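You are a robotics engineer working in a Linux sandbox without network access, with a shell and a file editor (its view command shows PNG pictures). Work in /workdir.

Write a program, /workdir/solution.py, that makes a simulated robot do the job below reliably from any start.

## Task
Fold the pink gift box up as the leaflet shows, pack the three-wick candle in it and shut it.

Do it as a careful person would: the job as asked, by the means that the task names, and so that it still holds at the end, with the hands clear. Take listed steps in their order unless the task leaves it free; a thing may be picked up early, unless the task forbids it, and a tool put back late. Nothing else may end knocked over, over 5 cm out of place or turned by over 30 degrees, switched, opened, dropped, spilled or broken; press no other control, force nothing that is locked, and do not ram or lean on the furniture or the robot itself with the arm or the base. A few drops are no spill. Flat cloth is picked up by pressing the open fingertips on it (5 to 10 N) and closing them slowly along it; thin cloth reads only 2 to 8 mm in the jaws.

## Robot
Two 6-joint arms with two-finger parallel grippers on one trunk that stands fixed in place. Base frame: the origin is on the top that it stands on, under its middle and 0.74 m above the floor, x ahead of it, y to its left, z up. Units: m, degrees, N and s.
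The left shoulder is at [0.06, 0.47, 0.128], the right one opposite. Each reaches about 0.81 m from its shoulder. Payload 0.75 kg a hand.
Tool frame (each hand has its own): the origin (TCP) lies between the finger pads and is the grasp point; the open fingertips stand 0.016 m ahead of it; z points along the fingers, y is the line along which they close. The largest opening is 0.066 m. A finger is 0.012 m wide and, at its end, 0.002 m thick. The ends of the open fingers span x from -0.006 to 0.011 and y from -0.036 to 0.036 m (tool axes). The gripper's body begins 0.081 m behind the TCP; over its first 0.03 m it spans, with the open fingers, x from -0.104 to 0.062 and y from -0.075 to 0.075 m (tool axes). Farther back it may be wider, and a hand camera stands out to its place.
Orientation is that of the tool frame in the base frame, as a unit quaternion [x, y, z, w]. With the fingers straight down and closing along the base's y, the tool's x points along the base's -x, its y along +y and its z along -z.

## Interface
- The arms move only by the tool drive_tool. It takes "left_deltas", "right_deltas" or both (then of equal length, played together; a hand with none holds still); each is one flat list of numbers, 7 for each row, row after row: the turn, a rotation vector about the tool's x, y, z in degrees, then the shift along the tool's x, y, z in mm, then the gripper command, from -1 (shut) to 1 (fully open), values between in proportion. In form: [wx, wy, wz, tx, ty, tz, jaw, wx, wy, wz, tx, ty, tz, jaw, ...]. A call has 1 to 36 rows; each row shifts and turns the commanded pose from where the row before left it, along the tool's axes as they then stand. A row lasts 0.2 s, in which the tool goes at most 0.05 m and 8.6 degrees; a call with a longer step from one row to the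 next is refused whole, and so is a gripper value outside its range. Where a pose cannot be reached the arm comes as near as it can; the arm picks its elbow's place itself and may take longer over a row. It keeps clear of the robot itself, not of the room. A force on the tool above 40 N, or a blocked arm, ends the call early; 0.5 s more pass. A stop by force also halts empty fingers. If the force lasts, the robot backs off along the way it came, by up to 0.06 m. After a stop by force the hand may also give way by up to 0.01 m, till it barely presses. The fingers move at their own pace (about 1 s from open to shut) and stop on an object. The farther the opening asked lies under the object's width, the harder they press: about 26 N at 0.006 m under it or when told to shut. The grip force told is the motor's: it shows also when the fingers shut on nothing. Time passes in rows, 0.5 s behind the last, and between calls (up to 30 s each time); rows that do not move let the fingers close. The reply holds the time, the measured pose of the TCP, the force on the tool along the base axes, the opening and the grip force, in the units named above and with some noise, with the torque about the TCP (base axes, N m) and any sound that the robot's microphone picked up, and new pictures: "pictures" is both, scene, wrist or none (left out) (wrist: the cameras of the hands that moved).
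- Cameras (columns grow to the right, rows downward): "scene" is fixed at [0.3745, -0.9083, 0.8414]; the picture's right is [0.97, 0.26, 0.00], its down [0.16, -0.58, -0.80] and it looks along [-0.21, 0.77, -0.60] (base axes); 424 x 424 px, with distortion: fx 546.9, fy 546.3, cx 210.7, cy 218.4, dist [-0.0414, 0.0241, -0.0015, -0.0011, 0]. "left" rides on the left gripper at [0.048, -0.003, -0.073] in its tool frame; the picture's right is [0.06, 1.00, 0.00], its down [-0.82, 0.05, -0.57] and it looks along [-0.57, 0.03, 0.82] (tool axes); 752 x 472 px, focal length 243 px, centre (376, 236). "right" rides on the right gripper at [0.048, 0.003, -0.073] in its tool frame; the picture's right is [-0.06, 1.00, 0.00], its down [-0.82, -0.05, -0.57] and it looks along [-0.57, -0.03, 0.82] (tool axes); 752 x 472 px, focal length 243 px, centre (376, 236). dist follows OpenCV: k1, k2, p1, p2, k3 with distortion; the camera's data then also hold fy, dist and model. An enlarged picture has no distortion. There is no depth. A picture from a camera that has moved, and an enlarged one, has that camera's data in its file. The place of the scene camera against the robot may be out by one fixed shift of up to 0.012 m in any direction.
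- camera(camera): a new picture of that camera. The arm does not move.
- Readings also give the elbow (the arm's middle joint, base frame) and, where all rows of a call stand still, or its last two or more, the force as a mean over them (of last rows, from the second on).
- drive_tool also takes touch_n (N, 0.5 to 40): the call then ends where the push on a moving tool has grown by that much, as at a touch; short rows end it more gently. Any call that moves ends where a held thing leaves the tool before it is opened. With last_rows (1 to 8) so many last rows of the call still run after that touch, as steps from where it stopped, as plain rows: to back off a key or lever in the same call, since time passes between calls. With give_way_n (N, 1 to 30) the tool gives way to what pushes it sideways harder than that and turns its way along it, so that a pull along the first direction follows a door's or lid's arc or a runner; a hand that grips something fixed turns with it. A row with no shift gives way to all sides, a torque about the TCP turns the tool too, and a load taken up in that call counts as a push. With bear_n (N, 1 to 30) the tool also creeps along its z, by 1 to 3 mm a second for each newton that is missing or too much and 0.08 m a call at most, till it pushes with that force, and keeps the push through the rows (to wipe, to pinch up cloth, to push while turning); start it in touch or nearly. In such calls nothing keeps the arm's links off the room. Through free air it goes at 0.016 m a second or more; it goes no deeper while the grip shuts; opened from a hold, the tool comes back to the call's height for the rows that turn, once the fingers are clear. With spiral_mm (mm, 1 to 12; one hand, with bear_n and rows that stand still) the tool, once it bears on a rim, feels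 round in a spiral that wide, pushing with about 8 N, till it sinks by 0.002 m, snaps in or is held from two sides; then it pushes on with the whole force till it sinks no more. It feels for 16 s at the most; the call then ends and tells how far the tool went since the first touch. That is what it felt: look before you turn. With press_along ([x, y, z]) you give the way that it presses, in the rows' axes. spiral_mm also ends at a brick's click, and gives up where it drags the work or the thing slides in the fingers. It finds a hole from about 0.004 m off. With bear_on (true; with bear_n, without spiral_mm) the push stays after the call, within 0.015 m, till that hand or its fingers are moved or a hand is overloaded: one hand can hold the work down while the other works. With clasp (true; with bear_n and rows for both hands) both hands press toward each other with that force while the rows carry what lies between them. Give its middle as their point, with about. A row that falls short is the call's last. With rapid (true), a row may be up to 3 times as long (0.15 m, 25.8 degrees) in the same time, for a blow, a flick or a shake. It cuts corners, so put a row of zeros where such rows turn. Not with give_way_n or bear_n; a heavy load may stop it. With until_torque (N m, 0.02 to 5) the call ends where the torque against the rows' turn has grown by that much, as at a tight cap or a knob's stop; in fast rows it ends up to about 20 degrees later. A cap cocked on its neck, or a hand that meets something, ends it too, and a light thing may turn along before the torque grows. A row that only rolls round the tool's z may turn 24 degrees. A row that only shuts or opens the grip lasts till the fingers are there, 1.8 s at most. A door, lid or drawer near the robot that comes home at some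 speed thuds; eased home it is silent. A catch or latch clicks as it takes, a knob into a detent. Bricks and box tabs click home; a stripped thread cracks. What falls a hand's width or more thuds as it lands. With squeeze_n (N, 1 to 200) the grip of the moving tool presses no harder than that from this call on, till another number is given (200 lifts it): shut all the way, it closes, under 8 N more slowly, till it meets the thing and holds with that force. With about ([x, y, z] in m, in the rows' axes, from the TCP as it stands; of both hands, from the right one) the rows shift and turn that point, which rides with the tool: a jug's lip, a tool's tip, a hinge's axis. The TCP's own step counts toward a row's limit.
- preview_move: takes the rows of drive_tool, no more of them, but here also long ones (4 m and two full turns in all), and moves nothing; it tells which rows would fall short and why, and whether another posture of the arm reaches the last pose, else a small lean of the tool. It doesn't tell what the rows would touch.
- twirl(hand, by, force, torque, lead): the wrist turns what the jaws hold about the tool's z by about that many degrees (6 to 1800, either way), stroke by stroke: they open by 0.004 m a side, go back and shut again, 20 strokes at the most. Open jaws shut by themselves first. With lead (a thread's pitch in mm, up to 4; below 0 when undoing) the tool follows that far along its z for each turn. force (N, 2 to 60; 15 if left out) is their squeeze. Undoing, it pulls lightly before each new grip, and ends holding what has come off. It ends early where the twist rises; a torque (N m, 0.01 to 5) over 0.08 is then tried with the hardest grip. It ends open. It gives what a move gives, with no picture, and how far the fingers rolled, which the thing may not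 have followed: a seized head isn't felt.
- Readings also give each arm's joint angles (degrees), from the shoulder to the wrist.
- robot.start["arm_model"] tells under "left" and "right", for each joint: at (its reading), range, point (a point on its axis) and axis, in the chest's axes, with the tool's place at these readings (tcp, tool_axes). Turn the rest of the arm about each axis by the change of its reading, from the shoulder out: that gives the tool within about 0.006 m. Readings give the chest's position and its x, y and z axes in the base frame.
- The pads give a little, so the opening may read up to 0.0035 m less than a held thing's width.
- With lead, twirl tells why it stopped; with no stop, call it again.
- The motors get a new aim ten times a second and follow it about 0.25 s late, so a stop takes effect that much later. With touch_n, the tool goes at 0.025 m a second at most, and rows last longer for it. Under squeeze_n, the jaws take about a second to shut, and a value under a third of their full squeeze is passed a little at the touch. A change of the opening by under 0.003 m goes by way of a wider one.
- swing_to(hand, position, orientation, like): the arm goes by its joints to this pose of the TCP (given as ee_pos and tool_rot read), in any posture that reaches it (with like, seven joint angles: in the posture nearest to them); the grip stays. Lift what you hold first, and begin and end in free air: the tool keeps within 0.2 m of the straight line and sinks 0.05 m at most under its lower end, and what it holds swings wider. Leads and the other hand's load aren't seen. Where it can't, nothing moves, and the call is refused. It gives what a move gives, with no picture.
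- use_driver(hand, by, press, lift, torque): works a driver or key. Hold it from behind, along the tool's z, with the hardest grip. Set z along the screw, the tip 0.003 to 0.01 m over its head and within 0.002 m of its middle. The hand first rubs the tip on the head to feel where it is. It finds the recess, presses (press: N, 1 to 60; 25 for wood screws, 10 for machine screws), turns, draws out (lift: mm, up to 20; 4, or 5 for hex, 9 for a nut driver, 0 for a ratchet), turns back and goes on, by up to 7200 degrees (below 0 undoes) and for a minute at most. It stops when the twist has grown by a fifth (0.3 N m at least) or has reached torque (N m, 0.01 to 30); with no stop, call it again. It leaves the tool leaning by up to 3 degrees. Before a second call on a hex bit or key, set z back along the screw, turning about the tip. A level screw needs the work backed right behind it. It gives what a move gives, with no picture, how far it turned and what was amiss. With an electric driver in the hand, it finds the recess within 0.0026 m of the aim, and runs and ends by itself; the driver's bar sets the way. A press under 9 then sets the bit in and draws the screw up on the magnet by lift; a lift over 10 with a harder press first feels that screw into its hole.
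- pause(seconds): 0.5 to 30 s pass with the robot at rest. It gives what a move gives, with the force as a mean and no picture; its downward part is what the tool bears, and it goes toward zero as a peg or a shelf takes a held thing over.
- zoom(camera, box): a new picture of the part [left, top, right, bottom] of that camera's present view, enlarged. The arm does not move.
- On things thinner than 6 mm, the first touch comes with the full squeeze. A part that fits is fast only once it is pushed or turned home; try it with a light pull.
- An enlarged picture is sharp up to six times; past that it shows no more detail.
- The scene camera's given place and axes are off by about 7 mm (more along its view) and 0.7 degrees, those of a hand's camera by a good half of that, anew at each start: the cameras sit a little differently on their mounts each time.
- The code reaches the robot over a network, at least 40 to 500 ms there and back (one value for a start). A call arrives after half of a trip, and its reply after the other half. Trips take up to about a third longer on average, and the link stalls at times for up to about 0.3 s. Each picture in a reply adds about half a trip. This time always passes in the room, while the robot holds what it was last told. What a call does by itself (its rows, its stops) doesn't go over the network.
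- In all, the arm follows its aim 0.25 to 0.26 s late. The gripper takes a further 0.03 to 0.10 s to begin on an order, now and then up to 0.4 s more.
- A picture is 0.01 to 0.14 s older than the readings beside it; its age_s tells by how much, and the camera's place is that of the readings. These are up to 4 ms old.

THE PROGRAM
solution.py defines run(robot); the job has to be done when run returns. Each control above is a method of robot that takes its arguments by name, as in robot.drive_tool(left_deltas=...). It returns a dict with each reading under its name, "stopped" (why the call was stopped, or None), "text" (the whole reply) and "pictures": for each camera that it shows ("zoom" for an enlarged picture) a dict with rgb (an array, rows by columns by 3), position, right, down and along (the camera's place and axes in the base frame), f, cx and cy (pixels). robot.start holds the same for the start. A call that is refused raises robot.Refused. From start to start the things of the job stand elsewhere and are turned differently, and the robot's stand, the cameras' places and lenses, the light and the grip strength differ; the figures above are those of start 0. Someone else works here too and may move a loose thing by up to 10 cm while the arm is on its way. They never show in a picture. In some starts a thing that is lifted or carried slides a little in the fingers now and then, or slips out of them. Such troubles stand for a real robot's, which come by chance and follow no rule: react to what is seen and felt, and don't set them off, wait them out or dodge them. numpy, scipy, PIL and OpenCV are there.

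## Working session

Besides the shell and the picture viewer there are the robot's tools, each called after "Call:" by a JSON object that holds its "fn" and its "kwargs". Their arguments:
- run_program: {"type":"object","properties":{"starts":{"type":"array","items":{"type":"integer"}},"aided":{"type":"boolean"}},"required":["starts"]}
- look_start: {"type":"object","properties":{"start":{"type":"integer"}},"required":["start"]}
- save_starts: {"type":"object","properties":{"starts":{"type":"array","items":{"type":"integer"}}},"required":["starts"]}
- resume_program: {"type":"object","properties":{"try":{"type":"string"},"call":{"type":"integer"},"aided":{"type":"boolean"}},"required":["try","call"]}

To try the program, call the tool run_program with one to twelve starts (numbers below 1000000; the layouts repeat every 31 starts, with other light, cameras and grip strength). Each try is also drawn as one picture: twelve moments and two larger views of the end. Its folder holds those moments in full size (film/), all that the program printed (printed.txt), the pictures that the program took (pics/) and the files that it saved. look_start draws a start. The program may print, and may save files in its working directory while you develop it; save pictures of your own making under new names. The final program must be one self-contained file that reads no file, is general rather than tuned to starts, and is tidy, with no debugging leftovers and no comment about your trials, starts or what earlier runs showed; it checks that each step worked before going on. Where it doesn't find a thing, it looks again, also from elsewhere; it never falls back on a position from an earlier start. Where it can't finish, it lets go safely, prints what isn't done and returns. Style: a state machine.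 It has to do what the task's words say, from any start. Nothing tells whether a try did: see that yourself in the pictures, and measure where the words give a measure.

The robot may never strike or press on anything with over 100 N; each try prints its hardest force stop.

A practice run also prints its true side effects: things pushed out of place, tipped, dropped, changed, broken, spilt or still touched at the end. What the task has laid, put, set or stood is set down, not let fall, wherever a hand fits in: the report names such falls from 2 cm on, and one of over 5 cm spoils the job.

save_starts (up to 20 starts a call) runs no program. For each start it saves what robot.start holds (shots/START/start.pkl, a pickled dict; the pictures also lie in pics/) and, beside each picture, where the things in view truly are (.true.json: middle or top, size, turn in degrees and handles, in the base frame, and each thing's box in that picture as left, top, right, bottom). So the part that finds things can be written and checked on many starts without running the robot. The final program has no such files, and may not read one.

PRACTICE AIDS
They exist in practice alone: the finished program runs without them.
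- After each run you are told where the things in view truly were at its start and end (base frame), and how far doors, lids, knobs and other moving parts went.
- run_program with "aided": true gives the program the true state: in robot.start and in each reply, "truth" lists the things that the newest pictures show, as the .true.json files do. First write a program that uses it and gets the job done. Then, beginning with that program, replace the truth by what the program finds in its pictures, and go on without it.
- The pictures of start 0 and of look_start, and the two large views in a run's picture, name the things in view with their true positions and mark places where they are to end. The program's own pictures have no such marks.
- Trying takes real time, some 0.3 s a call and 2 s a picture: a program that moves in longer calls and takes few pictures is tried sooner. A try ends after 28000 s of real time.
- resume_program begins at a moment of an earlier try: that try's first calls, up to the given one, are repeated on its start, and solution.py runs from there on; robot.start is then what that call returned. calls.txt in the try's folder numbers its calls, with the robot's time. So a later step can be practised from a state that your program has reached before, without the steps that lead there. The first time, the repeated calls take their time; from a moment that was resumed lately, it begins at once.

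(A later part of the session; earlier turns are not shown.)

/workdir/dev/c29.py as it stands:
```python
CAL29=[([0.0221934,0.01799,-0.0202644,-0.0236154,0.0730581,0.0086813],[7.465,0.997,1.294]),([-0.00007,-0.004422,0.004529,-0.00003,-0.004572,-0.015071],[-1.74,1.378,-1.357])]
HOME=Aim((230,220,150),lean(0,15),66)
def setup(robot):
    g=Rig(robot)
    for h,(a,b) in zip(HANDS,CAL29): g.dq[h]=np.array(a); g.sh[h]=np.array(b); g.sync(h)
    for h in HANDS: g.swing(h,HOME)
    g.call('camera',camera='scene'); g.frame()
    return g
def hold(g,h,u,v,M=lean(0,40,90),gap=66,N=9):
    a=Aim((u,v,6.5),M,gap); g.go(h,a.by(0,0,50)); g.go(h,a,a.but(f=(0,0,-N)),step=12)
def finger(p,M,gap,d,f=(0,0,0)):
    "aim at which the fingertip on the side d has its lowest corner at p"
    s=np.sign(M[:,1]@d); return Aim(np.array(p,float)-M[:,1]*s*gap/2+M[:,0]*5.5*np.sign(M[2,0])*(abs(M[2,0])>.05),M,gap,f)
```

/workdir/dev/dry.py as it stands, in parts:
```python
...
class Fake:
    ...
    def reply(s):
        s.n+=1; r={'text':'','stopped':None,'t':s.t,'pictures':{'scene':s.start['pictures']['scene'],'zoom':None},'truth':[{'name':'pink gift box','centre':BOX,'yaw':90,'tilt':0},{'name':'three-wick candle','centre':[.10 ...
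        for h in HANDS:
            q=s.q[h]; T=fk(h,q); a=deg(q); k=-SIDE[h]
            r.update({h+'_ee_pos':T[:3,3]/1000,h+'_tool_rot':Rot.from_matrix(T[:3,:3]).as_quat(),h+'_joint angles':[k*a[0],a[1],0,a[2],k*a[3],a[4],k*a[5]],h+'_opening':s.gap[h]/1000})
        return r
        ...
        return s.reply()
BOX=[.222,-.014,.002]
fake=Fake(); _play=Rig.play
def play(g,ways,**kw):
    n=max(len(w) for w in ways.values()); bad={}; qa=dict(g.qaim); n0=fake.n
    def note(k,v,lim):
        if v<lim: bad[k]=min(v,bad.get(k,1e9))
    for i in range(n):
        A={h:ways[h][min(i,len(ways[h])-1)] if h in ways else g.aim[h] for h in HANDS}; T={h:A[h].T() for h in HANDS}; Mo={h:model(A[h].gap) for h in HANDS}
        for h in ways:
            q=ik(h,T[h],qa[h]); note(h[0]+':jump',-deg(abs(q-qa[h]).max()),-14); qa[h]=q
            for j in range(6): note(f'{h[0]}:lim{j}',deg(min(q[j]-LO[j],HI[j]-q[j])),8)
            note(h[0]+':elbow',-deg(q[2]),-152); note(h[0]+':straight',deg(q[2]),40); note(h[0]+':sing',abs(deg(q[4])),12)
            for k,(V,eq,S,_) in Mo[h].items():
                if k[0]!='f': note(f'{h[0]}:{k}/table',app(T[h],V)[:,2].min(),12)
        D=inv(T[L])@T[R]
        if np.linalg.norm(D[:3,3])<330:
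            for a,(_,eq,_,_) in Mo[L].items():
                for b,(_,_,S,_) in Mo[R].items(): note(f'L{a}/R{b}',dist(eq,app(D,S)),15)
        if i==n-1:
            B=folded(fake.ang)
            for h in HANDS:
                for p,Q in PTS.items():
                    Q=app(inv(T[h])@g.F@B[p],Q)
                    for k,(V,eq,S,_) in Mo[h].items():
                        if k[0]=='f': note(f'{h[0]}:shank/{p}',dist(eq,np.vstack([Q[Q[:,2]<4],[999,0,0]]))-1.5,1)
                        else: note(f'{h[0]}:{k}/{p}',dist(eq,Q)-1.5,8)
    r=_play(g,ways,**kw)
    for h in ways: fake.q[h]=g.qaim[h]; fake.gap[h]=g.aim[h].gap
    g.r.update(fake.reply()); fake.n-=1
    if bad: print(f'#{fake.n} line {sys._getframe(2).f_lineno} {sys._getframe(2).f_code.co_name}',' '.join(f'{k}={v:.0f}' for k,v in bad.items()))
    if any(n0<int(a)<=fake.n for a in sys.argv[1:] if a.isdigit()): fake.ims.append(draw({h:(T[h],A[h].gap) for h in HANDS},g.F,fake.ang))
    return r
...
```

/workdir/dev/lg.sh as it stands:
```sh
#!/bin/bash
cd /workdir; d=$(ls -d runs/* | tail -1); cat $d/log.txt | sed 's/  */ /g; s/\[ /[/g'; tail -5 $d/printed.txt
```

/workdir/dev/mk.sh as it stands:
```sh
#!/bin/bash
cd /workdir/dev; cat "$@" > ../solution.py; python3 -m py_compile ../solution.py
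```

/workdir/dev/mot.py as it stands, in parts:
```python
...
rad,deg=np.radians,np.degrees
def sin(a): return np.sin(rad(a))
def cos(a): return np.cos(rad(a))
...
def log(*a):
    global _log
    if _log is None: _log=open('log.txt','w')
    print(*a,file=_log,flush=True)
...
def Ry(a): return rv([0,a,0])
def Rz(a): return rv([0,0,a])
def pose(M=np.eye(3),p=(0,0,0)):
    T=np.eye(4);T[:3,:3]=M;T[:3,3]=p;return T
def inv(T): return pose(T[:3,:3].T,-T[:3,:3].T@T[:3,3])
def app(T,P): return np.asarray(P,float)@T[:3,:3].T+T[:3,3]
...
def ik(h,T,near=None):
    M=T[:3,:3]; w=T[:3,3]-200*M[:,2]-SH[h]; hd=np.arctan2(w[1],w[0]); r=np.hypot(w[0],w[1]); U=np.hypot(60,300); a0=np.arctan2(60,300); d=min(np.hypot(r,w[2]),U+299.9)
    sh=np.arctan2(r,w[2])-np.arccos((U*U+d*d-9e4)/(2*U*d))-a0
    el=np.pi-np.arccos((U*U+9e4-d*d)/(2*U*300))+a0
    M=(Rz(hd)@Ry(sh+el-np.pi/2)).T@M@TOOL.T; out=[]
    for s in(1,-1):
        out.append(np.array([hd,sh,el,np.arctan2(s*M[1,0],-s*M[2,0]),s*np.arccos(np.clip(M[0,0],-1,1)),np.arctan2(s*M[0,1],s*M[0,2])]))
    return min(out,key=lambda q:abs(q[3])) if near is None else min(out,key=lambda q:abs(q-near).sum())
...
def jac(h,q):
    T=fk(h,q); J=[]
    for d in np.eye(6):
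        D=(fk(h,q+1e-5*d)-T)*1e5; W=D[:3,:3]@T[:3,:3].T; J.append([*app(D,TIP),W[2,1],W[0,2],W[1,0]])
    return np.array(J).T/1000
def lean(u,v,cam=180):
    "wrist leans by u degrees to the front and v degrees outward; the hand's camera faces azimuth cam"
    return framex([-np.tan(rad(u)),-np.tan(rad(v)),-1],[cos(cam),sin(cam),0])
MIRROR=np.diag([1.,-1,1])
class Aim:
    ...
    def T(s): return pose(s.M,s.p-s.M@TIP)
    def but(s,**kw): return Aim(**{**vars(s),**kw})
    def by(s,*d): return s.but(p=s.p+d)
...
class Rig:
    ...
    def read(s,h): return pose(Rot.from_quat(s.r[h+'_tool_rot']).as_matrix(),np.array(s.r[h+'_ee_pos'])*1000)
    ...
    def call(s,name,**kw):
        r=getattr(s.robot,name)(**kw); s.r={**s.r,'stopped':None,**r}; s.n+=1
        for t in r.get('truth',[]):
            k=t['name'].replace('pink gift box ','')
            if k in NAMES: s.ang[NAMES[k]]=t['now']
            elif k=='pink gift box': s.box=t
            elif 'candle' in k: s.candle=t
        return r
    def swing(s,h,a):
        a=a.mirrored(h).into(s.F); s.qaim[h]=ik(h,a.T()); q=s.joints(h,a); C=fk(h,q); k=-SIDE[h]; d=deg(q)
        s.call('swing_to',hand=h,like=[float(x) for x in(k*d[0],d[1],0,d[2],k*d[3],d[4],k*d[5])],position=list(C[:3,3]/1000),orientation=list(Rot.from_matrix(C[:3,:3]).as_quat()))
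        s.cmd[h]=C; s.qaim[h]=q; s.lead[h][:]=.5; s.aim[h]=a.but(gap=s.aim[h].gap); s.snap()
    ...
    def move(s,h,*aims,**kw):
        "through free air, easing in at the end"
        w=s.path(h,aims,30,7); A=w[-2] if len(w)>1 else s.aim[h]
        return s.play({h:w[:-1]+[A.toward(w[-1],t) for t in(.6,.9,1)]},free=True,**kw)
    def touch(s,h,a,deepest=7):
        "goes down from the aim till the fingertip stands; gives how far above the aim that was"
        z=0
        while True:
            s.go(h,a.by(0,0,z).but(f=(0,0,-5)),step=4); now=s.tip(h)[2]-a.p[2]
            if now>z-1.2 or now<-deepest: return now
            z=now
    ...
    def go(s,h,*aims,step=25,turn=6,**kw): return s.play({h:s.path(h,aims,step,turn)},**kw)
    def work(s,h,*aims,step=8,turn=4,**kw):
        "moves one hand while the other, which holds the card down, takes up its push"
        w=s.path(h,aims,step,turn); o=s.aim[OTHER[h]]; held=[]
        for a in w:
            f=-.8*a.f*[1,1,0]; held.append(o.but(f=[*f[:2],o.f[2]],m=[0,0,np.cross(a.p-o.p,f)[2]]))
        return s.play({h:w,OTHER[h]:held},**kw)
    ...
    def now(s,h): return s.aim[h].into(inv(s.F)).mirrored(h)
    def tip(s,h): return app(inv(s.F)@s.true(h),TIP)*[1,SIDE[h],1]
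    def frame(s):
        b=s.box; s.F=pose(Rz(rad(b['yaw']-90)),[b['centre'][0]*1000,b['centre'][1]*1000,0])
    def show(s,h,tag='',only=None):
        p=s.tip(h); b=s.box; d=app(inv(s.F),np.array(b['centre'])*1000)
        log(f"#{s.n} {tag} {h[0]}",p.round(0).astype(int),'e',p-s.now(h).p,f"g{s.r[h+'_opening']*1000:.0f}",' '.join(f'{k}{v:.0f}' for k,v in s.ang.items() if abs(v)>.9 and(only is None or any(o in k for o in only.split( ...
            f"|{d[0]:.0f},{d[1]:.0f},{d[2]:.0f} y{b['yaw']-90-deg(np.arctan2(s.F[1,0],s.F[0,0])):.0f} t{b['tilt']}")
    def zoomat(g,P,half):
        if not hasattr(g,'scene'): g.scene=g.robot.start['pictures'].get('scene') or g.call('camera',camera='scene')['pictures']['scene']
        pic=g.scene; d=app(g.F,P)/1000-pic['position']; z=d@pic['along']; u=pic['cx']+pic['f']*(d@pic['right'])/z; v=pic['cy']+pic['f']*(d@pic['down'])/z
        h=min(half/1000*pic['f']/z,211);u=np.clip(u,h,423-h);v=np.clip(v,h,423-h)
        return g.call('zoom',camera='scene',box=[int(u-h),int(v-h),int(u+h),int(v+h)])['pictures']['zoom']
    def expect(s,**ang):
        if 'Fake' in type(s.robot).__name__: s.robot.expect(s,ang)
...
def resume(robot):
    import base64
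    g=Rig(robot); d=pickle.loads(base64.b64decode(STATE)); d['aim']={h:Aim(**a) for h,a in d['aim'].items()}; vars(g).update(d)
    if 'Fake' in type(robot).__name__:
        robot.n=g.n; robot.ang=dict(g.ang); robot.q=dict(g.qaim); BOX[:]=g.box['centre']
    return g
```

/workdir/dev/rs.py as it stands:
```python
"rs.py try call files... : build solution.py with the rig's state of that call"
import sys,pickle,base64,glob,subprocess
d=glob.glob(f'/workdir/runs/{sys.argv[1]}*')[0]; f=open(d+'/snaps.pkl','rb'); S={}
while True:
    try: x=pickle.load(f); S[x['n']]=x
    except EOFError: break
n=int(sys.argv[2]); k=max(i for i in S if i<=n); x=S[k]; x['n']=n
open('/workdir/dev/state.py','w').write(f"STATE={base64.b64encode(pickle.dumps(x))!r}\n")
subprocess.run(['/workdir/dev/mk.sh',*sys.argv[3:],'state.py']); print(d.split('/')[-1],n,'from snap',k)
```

```bash
cd /workdir/dev; cat > e11.py <<'EOF'
def force(g,h):
    "force that the hand exerts, from the soft joints' give, in the box frame"
    q=g.q(h); c=ik(h,g.cmd[h],q); t=K*(c-q-g.band[h].mean(0)); J=jac(h,q)[:3]; W=np.diag(1/(K*(g.band[h][1]-g.band[h][0])))
    return (g.F[:3,:3].T@np.linalg.lstsq(W@J.T,W@t,rcond=None)[0])*[1,SIDE[h],1]
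def run(robot):
    g=setup(robot); h=R
    hold(g,L,-25,-10,lean(-15,42,90),N=11); g.show(L,'hold'); g.frame()
    M=lean(10,20,90); P=lambda u,w,gap=66,f=(0,0,0),M=M:finger((u,30,w),M,gap,(1,0,0),f); F=4
    g.swing(h,P(114,100)); g.move(h,P(114,6))
    z=g.touch(h,P(114,1))+1; g.show(h,f'down {z:.1f}')
    g.go(h,P(110,z)); g.work(h,P(104,z,66,(-F,0,0)),step=2); d=g.tip(h)[0]-g.now(h).p[0]-2; g.show(h,f'push {d:.1f} {force(g,h)}')
    for a in(10,22,35,50):
        g.work(h,P(54+52*cos(a),z+52*sin(a),66,(-F,0,0)),step=3,pictures='scene'); g.show(h,f'{a} {force(g,h)}'); g.expect(front=a)
    if g.ang.get('front',90)<15: return
    for a,r,gap in((60,46,66),(75,42,50),(90,40,30),(110,40,10),(130,40,0),(150,40,0),(165,40,0),(180,40,0)):
        g.work(h,P(54+r*cos(a)+1.5*sin(a),1.5+r*sin(a)-1.5*cos(a),gap,(-2*sin(a),0,min(0,2*cos(a)))),step=4,pictures='scene'); g.show(h,f'{a} {force(g,h)}'); g.expect(front=a)
    g.go(h,g.now(h).but(f=np.array([0,0,-8.])),pictures='scene'); g.show(h,'press'); g.zoomat((30,0,20),110)
    g.work(h,*[P(54+42*cos(a)+3,3+42*sin(a),0) for a in(150,120,90,60)],step=5,pictures='scene'); g.show(h,'back')
    g.go(h,P(90,90,0),P(25,90,0),P(25,40,0),pictures='scene'); g.show(h,'free')
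    for a in(70,45,20,0):
        g.work(h,P(54+40*cos(a)-6*sin(a),3+40*sin(a),0),step=5,pictures='scene'); g.show(h,f'{a} {force(g,h)}')
    g.work(h,*[P(54+40*cos(a)-8,6+40*sin(a),0) for a in(30,60,90,120)],step=8,pictures='scene'); g.show(h,'rev')
EOF
./mk.sh mot.py geo.py c29.py e11.py; python3 dry.py q
```

```text
  swing left [-51. -19. 123.  -9.  60. -46.]
  swing right [ 48. -17. 121.  11.  66.  45.]
#4 line 198 hold l:sing=8
#5 line 198 hold l:sing=1 l:jump=-63 l:shank/back=-2
  swing right [ 52.  22.  82.  21.  67. -42.]
#7 line 210 run l:shank/back=-2
#8 line 121 touch l:shank/back=-2
#9 line 212 run l:shank/back=-2
#10 line 212 run l:sing=1 l:shank/back=-2
#11 line 214 run l:sing=1 l:shank/back=-2
#12 line 214 run l:sing=1 l:shank/back=-2
#13 line 214 run l:sing=1 l:shank/back=-2
#14 line 214 run l:sing=1 l:shank/back=-2
#15 line 217 run l:sing=1 l:shank/back=-2
#16 line 217 run l:sing=1 l:shank/back=-2
#17 line 217 run l:sing=1 l:shank/back=-2 r:shank/front=1
#18 line 217 run l:sing=1 l:shank/back=-2 r:shank/front=-1
#19 line 217 run l:sing=1 l:shank/back=-2 r:shank/front=-5
#20 line 217 run l:sing=1 Lf+/Rf+=11 Lf+/Rf-=14 l:shank/front=-0 l:shank/back=-2 r:shank/front=-3
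#21 line 217 run l:sing=1 Lf+/Rf+=7 Lf+/Rf-=10 l:shank/front=-5 l:shank/back=-2 r:shank/front=-1
#22 line 217 run l:sing=1 Lf+/Rf+=6 Lf+/Rf-=10 l:shank/back=-2
#23 line 218 run Lf+/Rf+=6 Lf+/Rf-=11 l:shank/back=-2
#25 line 219 run l:sing=1 Lf+/Rf+=7 Lf+/Rf-=11 l:shank/back=-2
#26 line 220 run l:shank/back=-2
#27 line 222 run l:sing=1 l:shank/back=-2
#28 line 222 run l:sing=1 l:shank/back=-2
#29 line 222 run l:sing=1 l:shank/back=-2
#30 line 222 run l:sing=1 l:shank/back=-2
#31 line 223 run l:sing=1 l:shank/back=-2
calls 31 time 61
```

```bash
cd /workdir/dev; python3 - <<'EOF'
s=open('mot.py').read()
s=s.replace('MIRROR=np.diag','''def slant(az,tilt,roll=0):
    "wrist leans by tilt toward azimuth az; at roll 0 the jaws are level and the hand's camera faces that way too"
    return Rz(rad(az))@Ry(rad(tilt))@np.diag([1.,-1,-1])@Rz(rad(roll))
MIRROR=np.diag''')
open('mot.py','w').write(s)
s=open('e11.py').read()
s=s.replace("hold(g,L,-25,-10,lean(-15,42,90),N=11)","hold(g,L,-38,-5,slant(110,28),N=11)")
open('e11.py','w').write(s)
EOF
./mk.sh mot.py geo.py c29.py e11.py; python3 dry.py q
```

```text
  swing left [-51. -19. 123.  -9.  60. -46.]
  swing right [ 48. -17. 121.  11.  66.  45.]
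  swing right [ 52.  22.  82.  21.  67. -42.]
#12 line 217 run Ld405/Rrail=13
#13 line 217 run Ld405/Rrail=7
#14 line 217 run Ld405/Rrail=1 Ld405/Rf+=10
#15 line 220 run Ld405/Rrail=-3 Ld405/Rf+=6
#16 line 220 run Ld405/Rrail=-3 Ld405/Rf+=6
#17 line 220 run Ld405/Rrail=-3 Ld405/Rf+=10 r:shank/front=1
#18 line 220 run Ld405/Rrail=-3 r:shank/front=-1
#19 line 220 run Ld405/Rrail=-2 r:shank/front=-5
#20 line 220 run Ld405/Rrail=-2 Ld405/Rmotor=10 Ld405/Rwrist=13 r:shank/front=-3
#21 line 220 run Ld405/Rrail=4 Ld405/Rmotor=10 Ld405/Rwrist=9 r:shank/front=-1
#22 line 220 run Ld405/Rrail=14 Ld405/Rmotor=9 Ld405/Rwrist=7
#23 line 221 run Ld405/Rmotor=9 Ld405/Rwrist=7
#25 line 222 run Ld405/Rmotor=10 Ld405/Rwrist=9 Ld405/Rrail=-3
#26 line 223 run Ld405/Rrail=-10 Ld405/Rf+=9 Ld405/Rmotor=14
#27 line 225 run Ld405/Rrail=-4
#28 line 225 run Ld405/Rrail=9
#31 line 226 run Ld405/Rrail=-4 Ld405/Rmotor=14
calls 31 time 60
```

```bash
cd /workdir/dev; sed -i 's/slant(110,28),N=11/slant(110,28,180),N=11/; s/    hold(g,L,-38/    g.swing(L,Aim((-38,-5,100),slant(110,28,180),66)); hold(g,L,-38/' e11.py
./mk.sh mot.py geo.py c29.py e11.py; python3 dry.py q
```

```text
  swing left [-51. -19. 123.  -9.  60. -46.]
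  swing right [ 48. -17. 121.  11.  66.  45.]
  swing left [-80.  12. 102.   8.  35. 167.]
#5 line 201 hold l:lim5=6
#6 line 201 hold l:lim5=7
  swing right [ 52.  22.  82.  21.  67. -42.]
#18 line 220 run r:shank/front=1
#19 line 220 run r:shank/front=-1
#20 line 220 run r:shank/front=-5
#21 line 220 run r:shank/front=-3
#22 line 220 run r:shank/front=-1
#23 line 220 run Lcam/Rrail=13
#24 line 221 run Lcam/Rrail=13
calls 32 time 61
```

Call:
{"fn": "run_program", "kwargs": {"starts": [29], "aided": true}}

```text
start 29: the program ran to its end; ended at 29 s after 16 calls; force stops 0; side effects: gift mailer is still touched; gift mailer back is still touched; picture: runs/026_start29/film.png
truly, at the start (base frame, m): pink gift box middle [0.222, -0.014, 0.002], turned 89.0 degrees; three-wick candle middle [0.108, 0.269, 0.017], turned 28.0 degrees; pink gift box inside top [0.218, -0.014, 0.003], turned 89.0 degrees; pink gift box left front ear middle [0.3, -0.123, 0.002], turned to -0.0 degrees (shut 90.0, open 0.0); pink gift box front wall middle [0.302, -0.014, 0.002], turned to 0.0 degrees (shut 90.0, open 0.0); pink gift box left outer wall middle [0.22, -0.129, 0.002], turned to -0.0 degrees (shut 90.0, open 0.0); pink gift box left wall top middle [0.22, -0.158, 0.002], turned to 0.0 degrees (shut 90.0, open 0.0); pink gift box right front ear middle [0.302, 0.094, 0.002], turned to -0.0 degrees (shut 90.0, open 0.0); pink gift box left inner wall middle [0.22, -0.188, 0.002], turned to 0.0 degrees (shut 90.0, open 0.0); pink gift box left back ear middle [0.141, -0.121, 0.002], turned to 0.0 degrees (shut 90.0, open 0.0); pink gift box right outer wall middle [0.223, 0.101, 0.002], turned to -0.0 degrees (shut 90.0, open 0.0); pink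 gift box back wall middle [0.141, -0.013, 0.002], turned to -0.0 degrees (shut 90.0, open 0.0); pink gift box right inner wall middle [0.223, 0.161, 0.002], turned to 0.0 degrees (shut 90.0, open 0.0); pink gift box right wall top middle [0.223, 0.131, 0.002], turned to 0.0 degrees (shut 90.0, open 0.0); pink gift box right back ear middle [0.143, 0.096, 0.002], turned to 0.0 degrees (shut 90.0, open 0.0); pink gift box left lid wing middle [0.06, -0.108, 0.002], turned to 0.0 degrees (shut 90.0, open 0.0)
truly, at the end (base frame, m): pink gift box middle [0.223, -0.011, 0.002], turned 89.0 degrees; three-wick candle middle [0.108, 0.269, 0.017], turned 28.0 degrees; pink gift box inside top [0.219, -0.01, 0.003], turned 89.0 degrees; pink gift box back wall middle [0.142, -0.009, 0.002], turned to 0.0 degrees (shut 90.0, open 0.0); pink gift box front wall middle [0.303, -0.012, 0.006], turned to 10.6 degrees (shut 90.0, open 0.0); pink gift box right back ear middle [0.146, 0.099, 0.002], turned to 0.0 degrees (shut 90.0, open 0.0); pink gift box left front ear middle [0.3, -0.12, 0.006], turned to 0.1 degrees (shut 90.0, open 0.0); pink gift box right outer wall middle [0.225, 0.104, 0.002], turned to 0.8 degrees (shut 90.0, open 0.0); pink gift box left outer wall middle [0.221, -0.126, 0.002], turned to 0.0 degrees (shut 90.0, open 0.0); pink gift box lid middle [0.064, -0.007, 0.002], turned to 0.0 degrees (shut 90.0, open 0.0); pink gift box left back ear middle [0.142, -0.117, 0.002], turned to 0.2 degrees (shut 90.0, open 0.0); pink gift box left wall top middle [0.22, -0.155, 0.002], turned to -0.0 degrees (shut 90.0, open 0.0); pink gift box right wall top middle [0.226, 0.134, 0.002], turned to -0.0 degrees (shut 90.0, open 0.0); pink gift box right front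 ear middle [0.304, 0.096, 0.006], turned to 0.0 degrees (shut 90.0, open 0.0); pink gift box right lid wing middle [0.064, 0.089, 0.002], turned to 0.0 degrees (shut 90.0, open 0.0); pink gift box left inner wall middle [0.22, -0.185, 0.002], turned to -0.0 degrees (shut 90.0, open 0.0)
truly, parts that move: pink gift box left front ear turns from 90 (shut) to 0 (open) degrees: -0 at the start, -0 to 0.1 on the way, 0.1 at the end; pink gift box front wall turns from 90 (shut) to 0 (open) degrees: 0 at the start, 0 to 34.3 on the way, 10.6 at the end; pink gift box left outer wall turns from 90 (shut) to 0 (open) degrees: -0 at the start, -0 to 0.1 on the way, 0 at the end; pink gift box left wall top turns from 90 (shut) to 0 (open) degrees: 0 at the start, 0 to 0 on the way, -0 at the end; pink gift box right front ear turns from 90 (shut) to 0 (open) degrees: -0 at the start, -0 to -0 on the way, 0 at the end; pink gift box left inner wall turns from 90 (shut) to 0 (open) degrees: 0 at the start, 0 to 0 on the way, -0 at the end; pink gift box left back ear turns from 90 (shut) to 0 (open) degrees: 0 at the start, 0 to 0.2 on the way, 0.2 at the end; pink gift box right outer wall turns from 90 (shut) to 0 (open) degrees: -0 at the start, -0 to 0.8 on the way, 0.8 at the end
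```

```bash
cd /workdir/dev; ./lg.sh
```

```text
#6 hold l [-38 -1 3] e [-0.5 3.6 -3.7] g66 |-1,1,2 y0 t0
#10 down -1.4 r [82 28 6] e [0.5 3.3 -0.1] g65 |0,0,2 y0 t0
#12 push -0.8 [-5. 0.5 -2. ] r [73 24 7] e [1.2 -0.7 0.6] g66 |0,0,2 y0 t0
#13 10 [-4.1 0.8 -1.1] r [71 25 11] e [-1.6 -0.2 -4.2] g66 front4 |-1,1,2 y0 t0
#14 22 [-5.1 1.5 -0.9] r [70 25 21] e [-0.5 -0.3 -5.2] g66 front15 |-1,1,2 y0 t0
#15 35 [-4.2 -0.3 -3.2] r [62 25 37] e [-2.4 0. 1. ] g66 front34 |-1,1,2 y0 t0
#16 50 [-0.2 -0.2 -0.8] r [28 18 40] e [-27.7 -7.2 -6.1] g66 front11 |2,2,2 y0 t0
```

```bash
cd /workdir/dev; python3 - <<'EOF'
s=open('e11.py').read()
open('mot.py','a').write(s[:s.index('def run')])
open('e11.py','w').write(s[s.index('def run'):])
EOF
cat > e12.py <<'EOF'
def run(robot):
    g=resume(robot); h=R
    g.go(h,g.now(h).but(f=np.zeros(3)).by(20,0,50))
    M=slant(25,35,-90+25); P=lambda u,w,f=(0,0,0):Aim((u,30,w),M,0,f)
    g.move(h,P(120,60),P(118,8)); g.go(h,P(116,4),step=2); g.show(h,'low')
    g.work(h,P(98,4),step=3,pictures='scene'); g.show(h,f'under {force(g,h)}')
    for a in(20,40,60,75,90,110,130,150,165,180):
        r=40; g.work(h,P(54+r*cos(a)+1.5*sin(a),1.5+r*sin(a)-1.5*cos(a)+2*(a>140)),step=4,pictures='scene'); g.show(h,f'{a} {force(g,h)}'); g.expect(front=a)
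    g.go(h,g.now(h).but(f=np.array([0,0,-8.])),pictures='scene'); g.show(h,'press'); g.zoomat((30,0,20),110)
    g.work(h,*[P(54+42*cos(a)+3,3+42*sin(a)) for a in(150,120,90,60)],step=5,pictures='scene'); g.show(h,'back')
    M=slant(90,20,-90)
    g.go(h,P(90,90),P(35,90),P(35,40),pictures='scene'); g.show(h,'free')
    for a in(70,45,20,0):
        g.work(h,P(54+40*cos(a)-6*sin(a),5+40*sin(a)),step=5,pictures='scene'); g.show(h,f'{a} {force(g,h)}')
    g.work(h,*[P(54+40*cos(a)-8,6+40*sin(a)) for a in(30,60,90,120)],step=8,pictures='scene'); g.show(h,'rev')
EOF
python3 rs.py 026 16 mot.py geo.py c29.py e12.py; python3 dry.py q
```

```text
026_start29 16 from snap 16
#20 line 214 run l:lim5=7 r:shank/front=-2
#21 line 216 run l:lim5=7
#22 line 216 run l:lim5=7
#23 line 216 run l:lim5=7
#24 line 216 run l:lim5=7 r:shank/front=-2
#25 line 216 run l:lim5=7 r:shank/front=-5
#26 line 216 run l:lim5=7 r:shank/front=-4
#27 line 216 run l:lim5=7 r:shank/front=-4
#28 line 216 run l:lim5=7 r:shank/front=-3
#29 line 216 run l:lim5=7
#30 line 216 run l:lim5=7
#33 line 218 run l:lim5=7
#35 line 222 run l:lim5=7
#36 line 222 run l:lim5=7
#37 line 222 run l:lim5=7
#38 line 222 run l:lim5=7
#39 line 223 run l:lim5=7
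calls 39 time 46
```

Call:
{"fn": "resume_program", "kwargs": {"try": "026_start29", "call": 16, "aided": true}}

```text
start 29: the program ran to its end; ended at 76 s after 23 calls; force stops 0; side effects: gift mailer is still touched; gift mailer back is still touched; picture: runs/027_start29/film.png
truly, at the start (base frame, m): pink gift box middle [0.222, -0.014, 0.002], turned 89.0 degrees; three-wick candle middle [0.108, 0.269, 0.017], turned 28.0 degrees; pink gift box inside top [0.218, -0.014, 0.003], turned 89.0 degrees; pink gift box left front ear middle [0.3, -0.123, 0.002], turned to -0.0 degrees (shut 90.0, open 0.0); pink gift box front wall middle [0.302, -0.014, 0.002], turned to 0.0 degrees (shut 90.0, open 0.0); pink gift box left outer wall middle [0.22, -0.129, 0.002], turned to -0.0 degrees (shut 90.0, open 0.0); pink gift box left wall top middle [0.22, -0.158, 0.002], turned to 0.0 degrees (shut 90.0, open 0.0); pink gift box right front ear middle [0.302, 0.094, 0.002], turned to -0.0 degrees (shut 90.0, open 0.0); pink gift box left inner wall middle [0.22, -0.188, 0.002], turned to 0.0 degrees (shut 90.0, open 0.0); pink gift box left back ear middle [0.141, -0.121, 0.002], turned to 0.0 degrees (shut 90.0, open 0.0); pink gift box right outer wall middle [0.223, 0.101, 0.002], turned to -0.0 degrees (shut 90.0, open 0.0); pink gift box back wall middle [0.141, -0.013, 0.002], turned to -0.0 degrees (shut 90.0, open 0.0); pink gift box right inner wall middle [0.223, 0.161, 0.002], turned to 0.0 degrees (shut 90.0, open 0.0); pink gift box right wall top middle [0.223, 0.131, 0.002], turned to 0.0 degrees (shut 90.0, open 0.0); pink gift box right back ear middle [0.143, 0.096, 0.002], turned to 0.0 degrees (shut 90.0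, open 0.0); pink gift box left lid wing middle [0.06, -0.108, 0.002], turned to 0.0 degrees (shut 90.0, open 0.0)
truly, at the end (base frame, m): pink gift box middle [0.219, -0.009, 0.002], turned 88.0 degrees; three-wick candle middle [0.108, 0.269, 0.017], turned 28.0 degrees; pink gift box inside top [0.215, -0.008, 0.003], turned 88.0 degrees; pink gift box back wall middle [0.139, -0.006, 0.002], turned to 0.0 degrees (shut 90.0, open 0.0); pink gift box front wall middle [0.295, -0.011, 0.016], turned to 34.4 degrees (shut 90.0, open 0.0); pink gift box left front ear middle [0.292, -0.119, 0.015], turned to -3.4 degrees (shut 90.0, open 0.0); pink gift box left outer wall middle [0.216, -0.124, 0.002], turned to 0.3 degrees (shut 90.0, open 0.0); pink gift box right back ear middle [0.143, 0.102, 0.002], turned to 0.8 degrees (shut 90.0, open 0.0); pink gift box right outer wall middle [0.223, 0.106, 0.002], turned to 0.2 degrees (shut 90.0, open 0.0); pink gift box left wall top middle [0.215, -0.153, 0.002], turned to -0.0 degrees (shut 90.0, open 0.0); pink gift box lid middle [0.06, -0.004, 0.002], turned to 0.0 degrees (shut 90.0, open 0.0); pink gift box left back ear middle [0.137, -0.115, 0.002], turned to 0.2 degrees (shut 90.0, open 0.0); pink gift box right wall top middle [0.224, 0.136, 0.002], turned to -0.1 degrees (shut 90.0, open 0.0); pink gift box left inner wall middle [0.214, -0.183, 0.002], turned to -0.0 degrees (shut 90.0, open 0.0); pink gift box right front ear middle [0.298, 0.098, 0.015], turned to -3.4 degrees (shut 90.0, open 0.0); pink gift box right lid wing middle [0.062, 0.092, 0.002], turned to 0.0 degrees (shut 90.0, open 0.0)
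truly, parts that move: pink gift box left front ear turns from 90 (shut) to 0 (open) degrees: -0 at the start, -58.2 to 0.1 on the way, -3.4 at the end; pink gift box front wall turns from 90 (shut) to 0 (open) degrees: 0 at the start, 0 to 155.6 on the way, 34.4 at the end; pink gift box left outer wall turns from 90 (shut) to 0 (open) degrees: -0 at the start, -0 to 0.3 on the way, 0.3 at the end; pink gift box left wall top turns from 90 (shut) to 0 (open) degrees: 0 at the start, 0 to 0 on the way, -0 at the end; pink gift box right front ear turns from 90 (shut) to 0 (open) degrees: -0 at the start, -58.2 to -0 on the way, -3.4 at the end; pink gift box left inner wall turns from 90 (shut) to 0 (open) degrees: 0 at the start, 0 to 0 on the way, -0 at the end; pink gift box left back ear turns from 90 (shut) to 0 (open) degrees: 0 at the start, 0 to 0.2 on the way, 0.2 at the end; pink gift box right outer wall turns from 90 (shut) to 0 (open) degrees: -0 at the start, -0 to 1 on the way, 0.2 at the end
```

```bash
cd /workdir/dev; ./lg.sh
```

```text
#19 low r [116 30 3] e [-0.3 0.1 -0.9] g0 outerL1 front8 |-1,4,2 y-1 t0
#20 under [-1.2 -0.6 -1.4] r [103 34 1] e [5.5 3.6 -2.6] g0 outerL1 front8 |-1,5,2 y-1 t0
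#21 20 [-2.2 0.5 -0.3] r [99 35 6] e [7.3 5.3 -7.8] g0 outerL1 front13 |-4,4,2 y-2 t0
#22 40 [-2.3 -0.2 -1.4] r [96 36 16] e [9.9 5.6 -9.7] g0 outerL1 front25 |-4,4,2 y-2 t0
#23 60 [-1.9 -1. -1.4] r [86 37 27] e [10.8 6.8 -7.9] g0 front39 |-7,3,2 y-2 t0
#24 75 [-2. -1. -1.1] r [78 36 36] e [12.4 6.4 -4. ] g0 front51 |-7,3,2 y-2 t0
#25 90 [-1.8 -1.5 -1.7] r [68 35 41] e [12.8 5.2 -1. ] g0 front64 |-7,3,2 y-2 t0
#26 110 [-1.1 -1.1 -1.1] r [50 32 35] e [8.3 2.2 -4.7] g0 front84 |-7,3,2 y-2 t0
#27 130 [-0.9 -2.2 -2.6] r [37 33 31] e [8. 2.9 -2.5] g0 front108 |-7,3,2 y-2 t0
#28 150 [-0.4 -2.9 -3.4] r [26 33 25] e [6.3 2.5 0. ] g0 front131 |-7,3,2 y-2 t0
#29 165 [-0.5 -4. -5.9] r [23 32 21] e [7. 1.9 6. ] g0 fearL-10 fearR-10 front140 |-7,3,2 y-2 t0
#30 180 [-0.2 -5.5 -8. ] r [21 32 19] e [7.5 2. 14.4] g0 fearL-23 fearR-23 front145 |-7,3,2 y-2 t0
#31 press r [20 31 16] e [6.4 0.6 11.3] g0 fearL-43 fearR-43 front151 |-7,3,2 y-2 t0
#33 back r [79 32 38] e [0.7 2.5 -1. ] g0 fearL-33 fearR-33 front87 |-7,3,2 y-2 t0
#34 free r [33 31 42] e [-1.6 0.7 1.9] g0 fearL-33 fearR-33 front87 |-7,3,2 y-2 t0
#35 70 [1.3 0.2 2.4] r [53 31 42] e [-9. 1.3 -0.6] g0 fearL-30 fearR-29 front66 back2 |-4,3,3 y-2 t2
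#36 45 [1.1 -0.8 -0.1] r [75 29 34] e [-2.8 -0.6 0.6] g0 fearL-5 fearR-5 front44 |-2,4,2 y-1 t0
#37 20 [0.9 -0.4 0.1] r [86 30 20] e [-3.5 -0.3 1. ] g0 fearL-2 fearR-2 front22 |-2,4,2 y-1 t0
#38 0 [-0.1 0.9 0.3] r [93 28 7] e [-1. -2.1 2. ] g0 front6 |-2,4,2 y-1 t0
#39 rev r [24 31 36] e [-1.7 1.2 -4.3] g0 fearL-3 fearR-3 front34 |-2,4,2 y-1 t0
```

```bash
cd /workdir/dev
python3 - <<'EOF'
import pickle
s=pickle.load(open('/workdir/shots/29/start.pkl','rb'))
print([j['range'] for j in s['arm_model']['left']['joints']] if 'joints' in s['arm_model']['left'] else s['arm_model']['left'])
EOF
cat > st.py <<'EOF'
def finger(p,M,gap,d,f=(0,0,0)):
    "aim at which the fingertip on the side d has its lowest corner at p"
    s=np.sign(M[:,1]@d); return Aim(np.array(p,float)-M[:,1]*s*gap/2+M[:,0]*5.5*np.clip(M[2,0]*8,-1,1),M,gap,f)
def look(g):
    g.call('camera',camera='scene'); g.frame()
def hold(g,h,u,v,M,gap=66,N=10):
    a=Aim((u,v,3+5.5*abs(M[2,0])),M,gap); g.swing(h,a.by(0,0,110)); g.move(h,a.by(0,0,10)); g.go(h,a,a.but(f=(0,0,-N)),step=6)
def leave(g,h,rise=110):
    a=g.now(h); a=a.but(p=np.r_[g.tip(h)[:2],a.p[2]],f=np.zeros(3),m=np.zeros(3)); g.go(h,a,a.by(0,0,12),step=12); g.go(h,a.by(0,0,rise))
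def drag(g,h,x,y,yaw,M=slant(90,0),at=(0,0)):
    hold(g,h,*at,M,N=9); a=g.now(h); F0=g.F; F1=pose(Rz(rad(yaw)),(x,y,0)); g.F=F1
    g.go(h,a,step=14,turn=5); e=g.tip(h)-a.p; g.show(h,'dragged')
    g.go(h,a.by(-e[0],-e[1],0),step=8); g.show(h,'more'); leave(g,h); look(g); log(g.F[:2,3],g.box['yaw'])
def prise(g,h,hinge,d,width,M,gap,F,top=42,only=None):
    "lifts a flap by the friction of one pad on its edge, so that it stays a little open"
    d=np.array([*d,0.]); H=np.array([*hinge,0.]); P=lambda r,w,f=0:finger(H+d*r+[0,0,w],M,gap,d,-f*d)
    g.swing(h,P(width+8,110)); g.move(h,P(width+8,6))
    z=g.touch(h,P(width+8,1))+1; g.show(h,f'down {z:.1f}',only)
    g.work(h,P(width+4,z),P(width-2,z,F),step=3); e=(g.tip(h)-g.now(h).p)@d-2; g.show(h,f'push {e:.1f}',only)
    g.work(h,*[P(width*cos(a)+e,z+1+width*sin(a),F) for a in np.linspace(0,top,5)[1:]],step=6,pictures='scene'); g.show(h,'up',only)
    g.work(h,P(width*cos(top)+e+2,z+width*sin(top)),P(width+e+10,z+18),step=8,pictures='scene'); g.show(h,'off',only)
    return z,e
def front(g):
    hold(g,R,-22,15,slant(180,28)); look(g)
    h=L; v=25; d=(1,0,0)
    z,e=prise(g,h,(54,v),(1,0),52,lean(10,15,90),44,5.5)
    M=lean(38,15,90); P=lambda a,r,f=0:finger((54+r*cos(a)+1.5*sin(a),v,z+1.5+r*sin(a)-1.5*cos(a)),M,40,d,(-f*sin(a),0,f*cos(a)))
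    g.move(h,P(12,64)); g.work(h,P(1,60),P(2,46),step=4,pictures='scene'); g.show(h,'under')
    for a in((20,40,60),(80,100,120),(135,150)):
        g.work(h,*[P(b,40,2) for b in a],step=7,pictures='scene'); g.expect(front=a[-1]); g.show(h,f'{a} {force(g,h)}')
    g.go(h,P(157,40,8),step=3,pictures='scene'); g.show(h,f'press {force(g,h)}')
    g.work(h,P(135,42),P(110,50),P(95,75),step=8); g.expect(front=87); g.go(h,P(90,120),pictures='scene'); g.show(h,'free'); leave(g,R)
def back(g):
    g.swing(R,Aim((-100,170,130),slant(90,10,90),66))
    hold(g,L,25,-10,slant(0,25),N=10); look(g); h=R
    z,e=prise(g,h,(-74,85),(0,1),49,slant(90,10,ROLL),66,3.5)
    M=slant(90,58,ROLL); P=lambda u,v,w,f=(0,0,0):finger((u,v,w+z),M,66,(0,1,0),f)
    g.go(h,g.now(h).by(0,10,40)); g.move(h,P(-80,145,50),P(-80,145,10)); g.go(h,P(-80,140,3),step=3); g.show(h,'low')
    g.work(h,P(-82,125,3),P(-88,105,3),P(-92,95,5),P(-94,90,10),P(-94,76,14),step=5,pictures='scene'); g.expect(back=17); g.show(h,'under')
    for aa in((35,55),(75,95),(115,)):
        w=[]
        for a in aa:
            M=slant(90,58,ROLL)@Rz(-rad(min(90,(a-17)*1.3))); r=42
            w.append(finger((-54-r*cos(a)-1.5*sin(a),72,z+1.5+r*sin(a)-1.5*cos(a)),M,66,(-sin(a),0,-cos(a)),(2*sin(a),0,2*cos(a))))
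        g.work(h,*w,step=6,pictures='scene'); g.expect(back=a); g.show(h,a)
ROLL=90
EOF
cat > e13.py <<'EOF'
def run(robot):
    g=setup(robot)
    drag(g,R,225,-30,45); g.swing(R,Aim((-100,100,150),slant(150,15),66)); front(g); back(g)
EOF
python3 - <<'EOF'
s=open('c29.py').read(); s=s[:s.index('def hold')]; open('c29.py','w').write(s)
s=open('dry.py').read()
s=s.replace("'centre':BOX,'yaw':90,","'centre':BOX,'yaw':YAW[0],").replace("BOX=[.222,-.014,.002]","BOX=[.222,-.014,.002];YAW=[90]")
s=s.replace("    r=_play(g,ways,**kw)\n","    r=_play(g,ways,**kw); BOX[:2]=g.F[:2,3]/1000; YAW[0]=90+deg(np.arctan2(g.F[1,0],g.F[0,0]))\n")
s=s.replace("        D=inv(T[L])@T[R]\n","""            for k,(V,eq,S,_) in Mo[h].items():
                W=app(T[h],S); note(f'{h[0]}:{k}/mast',(np.hypot(W[:,0],W[:,1])-np.where(W[:,2]<90,55,30)).min(),20)
        D=inv(T[L])@T[R]\n""")
open('dry.py','w').write(s)
s=open('mot.py').read()
s=s.replace("BOX[:]=g.box['centre']","BOX[:]=g.box['centre']; YAW[0]=g.box['yaw']")
open('mot.py','w').write(s)
EOF
./mk.sh mot.py geo.py c29.py st.py e13.py; python3 dry.py q
```

```text
{'at': [49.15, 0.03, 0.0, 78.97, 0.01, 101.66, 49.08], 'range': [[-175.0, 175.0], [-104.0, 70.0], [0.0, 0.0], [2.0, 178.0], [-175.0, 175.0], [-105.0, 126.0], [-175.0, 175.0]], 'point': [[0.06, 0.47, -0.048], [0.06, 0.47, 0.0], [0.06, 0.47, 0.0], [0.099, 0.4248, 0.3], [0.2275, 0.2764, 0.3382], [0.2917, 0.2021, 0.3573], [0.2909, 0.203, 0.2525]], 'axis': [[0.0, 0.0, -1.0], [0.7564, 0.6541, 0.0], [0.0, 0.0, 0.0], [0.7564, 0.6541, 0.0], [-0.6421, 0.7425, -0.1909], [0.7564, 0.6541, -0.0003], [0.0077, -0.0085, 0.9999]], 'slides': [False, False, False, False, False, False, False], 'tcp': [0.2902, 0.2038, 0.1575], 'tool_axes': [[-1.0, 0.0004, 0.0069], [0.0005, 1.0, 0.0085], [-0.0069,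 0.0085, -0.9999]]}
  swing left [-51. -19. 123.  -9.  60. -46.]
  swing right [ 48. -17. 121.  11.  66.  45.]
  swing right [ 70.  27.  70.   0.  83. -19.]
  swing right [ 58. -11. 115.   5.  62. -18.]
  swing right [ 75.   4. 109. -19.  45.  42.]
  swing left [-62.  12.  95.  -5.  52. -15.]
#18 line 220 prise Lrail/Rd405=14
#21 line 223 prise Lrail/Rd405=12
#22 line 224 prise Lrail/Rd405=12
#26 line 233 front Lrail/Rd405=6
#27 line 233 front Lrail/Rd405=6 Lf-/Rd405=14 Lf-/Rf+=10 l:shank/front=-4
#28 line 234 front Lrail/Rd405=6 Lf-/Rd405=14 Lf-/Rf+=7
#29 line 235 front Lrail/Rd405=6 Lf-/Rd405=10 Lf-/Rf+=10
#30 line 235 front Lf-/Rd405=5
#31 line 212 leave Lf-/Rd405=5
#32 line 212 leave Lf-/Rd405=15 Lrail/Rd405=14
  swing right [ 42.  -4. 111.  10.  74. 175.]
  swing left [-62.  28.  72. -24.  71.  80.]
#35 line 210 hold l:shank/front=-7
#36 line 210 hold l:shank/front=-11
  swing right [  52.    2.  107.   11.   71. -175.]
#39 line 220 prise r:lim5=-5 r:jump=-360 l:shank/front=-11
#40 line 124 touch r:lim5=-5 l:shank/front=-11
#41 line 222 prise r:lim5=-5 r:jump=-360 l:shank/front=-11
#42 line 223 prise r:lim5=-4 l:shank/front=-11
#43 line 224 prise r:lim5=-5 l:shank/front=-11
#44 line 241 back r:lim5=-4 l:shank/front=-11
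#45 line 241 back r:jump=-351 r:lim5=3 l:shank/front=-11
#46 line 241 back l:shank/front=-11
#47 line 242 back l:shank/front=-11
#48 line 248 back r:lim5=-3 r:jump=-356 l:shank/front=-11
#49 line 248 back r:lim5=5 Lf+/Rf-=7 Lrail/Rf-=11 l:shank/front=-11
#50 line 248 back Lrail/Rf-=9 Lf+/Rf-=3 l:shank/front=-11 r:shank/back=1 r:shank/lid=0 r:shank/bearR=-2 r:rail/wingR=7 r:shank/wingR=-9
calls 50 time 103
```

```bash
cd /workdir/dev; python3 - <<'EOF'
s=open('st.py').read()
s=s.replace("hold(g,R,-22,15,slant(180,28))","hold(g,R,-24,15,slant(180,28,180))")
s=s[:s.index('def back')]+'''def back(g):
    g.swing(R,Aim((-100,170,130),slant(90,10,-90),66))
    hold(g,L,5,5,slant(0,20,180),N=10); look(g); h=R
    z,e=prise(g,h,(-74,85),(0,1),49,slant(90,10,-90),66,3.5)
    M=slant(90,57,80); P=lambda u,v,w,f=(0,0,0):finger((u,v,w+z),M,50,(0,1,0),f)
    g.go(h,g.now(h).by(0,10,90)); g.swing(h,P(-80,150,90)); g.move(h,P(-80,145,10)); g.go(h,P(-80,140,3),step=3); g.show(h,'low')
    g.work(h,P(-82,125,3),P(-88,105,3),P(-92,95,5),P(-94,90,10),P(-94,76,14),step=5,pictures='scene'); g.expect(back=17); g.show(h,'under')
    def P(a,v=72,f=2,r=42):
        M=slant(90,57,80-np.clip((a-25)*1.1,0,70))
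        return finger((-54-r*cos(a)-1.5*sin(a),v,z+1.5+r*sin(a)-1.5*cos(a)),M,50,(-sin(a),0,-cos(a)),(f*sin(a),0,f*cos(a)))
    for aa in((35,55),(75,95),(115,)):
        g.work(h,*[P(a) for a in aa],step=6,pictures='scene'); g.expect(back=aa[-1]); g.show(h,aa)
    g.work(h,P(90,72,1),P(62,74,0),P(55,150,0),step=9); g.expect(back=60); g.go(h,g.now(h).by(0,30,70),pictures='scene'); g.show(h,'free')
    M=slant(180,62); P=lambda a,r=40,f=2:Aim((-54-r*cos(a)-2*sin(a),0,z+5+r*sin(a)-2*cos(a)),slant(180,np.interp(a,(90,150),(62,35))),0,(f*sin(a),0,f*cos(a)))
    g.swing(h,P(60,f=0).by(-120,130,60)); g.go(h,P(60,f=0).by(-110,0,0)); g.work(h,P(65,f=0),step=12,pictures='scene'); g.expect(back=70); g.show(h,'behind')
    for aa in((80,95),(110,122)):
        g.work(h,*[P(a) for a in aa],step=6,pictures='scene'); g.expect(back=aa[-1]); g.show(h,f'{aa} {force(g,h)}')
    a=g.now(L).but(f=np.zeros(3),m=np.zeros(3)); g.go(L,a,a.by(15,0,40),a.by(30,30,65),a.by(170,150,90),pictures='scene'); g.show(h,'alone')
    for a,f in((135,3),(148,4),(157,8)):
        g.go(h,P(a,40,f),step=4,pictures='scene'); g.expect(back=a); g.show(h,f'{a} {force(g,h)}')
    g.zoomat((0,0,40),150)
    g.go(h,P(135),P(110,f=1),P(85,f=0),P(70,f=0).by(-60,0,0),step=9,pictures='scene'); g.expect(back=87); g.show(h,'free')
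'''
open('st.py','w').write(s)
EOF
sed -i 's/225,-30,45/225,-60,35/' e13.py
./mk.sh mot.py geo.py c29.py st.py e13.py; python3 dry.py q
```

```text
  swing left [-51. -19. 123.  -9.  60. -46.]
  swing right [ 48. -17. 121.  11.  66.  45.]
  swing right [ 70.  27.  70.   0.  83. -19.]
  swing right [ 62. -18. 122.   1.  62.  -3.]
  swing right [  78.   -1.  115.  -26.   48. -122.]
  swing left [-62.  20.  83.  -8.  58.  -4.]
#27 line 233 front Lf-/Rf-=14 l:shank/front=-4
#28 line 234 front Lf-/Rf-=12
#29 line 235 front Lf-/Rf-=14
  swing right [ 42. -13. 120.  10.  72.   4.]
  swing left [-66.  36.  57. -18.  80. -99.]
  swing right [ 52.  -5. 115.  10.  68.  14.]
  swing right [ 20.   2. 129.  55.  80. 149.]
#47 line 241 back r:rail/table=10
#48 line 242 back r:rail/table=10
#49 line 247 back r:lim5=-1
#50 line 247 back r:jump=-357 r:lim5=-5 Lrail/Rf-=11 Lf-/Rf-=14
#51 line 247 back Lrail/Rf-=11 Lf-/Rf-=9 r:shank/back=-0 r:shank/lid=-1 r:shank/bearR=-2 r:rail/wingR=7 r:shank/wingR=-8
#52 line 248 back Lrail/Rf-=11 Lf-/Rf-=9 r:lim5=-4 r:jump=-359 l:cam/lid=-11
#53 line 248 back r:lim5=-5 r:jump=-358
  swing right [132. -31. 165. -65.  76. 133.]
#55 line 250 back r:elbow=-163
#56 line 250 back r:shank/lid=-5 r:d405/tuck=-15
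#57 line 252 back r:shank/back=-4 r:shank/lid=-8 r:d405/tuck=-16
#58 line 252 back r:shank/back=-5 r:shank/lid=-6 r:d405/tuck=6
ROW TOO LONG 59
calls 64 time 134
```

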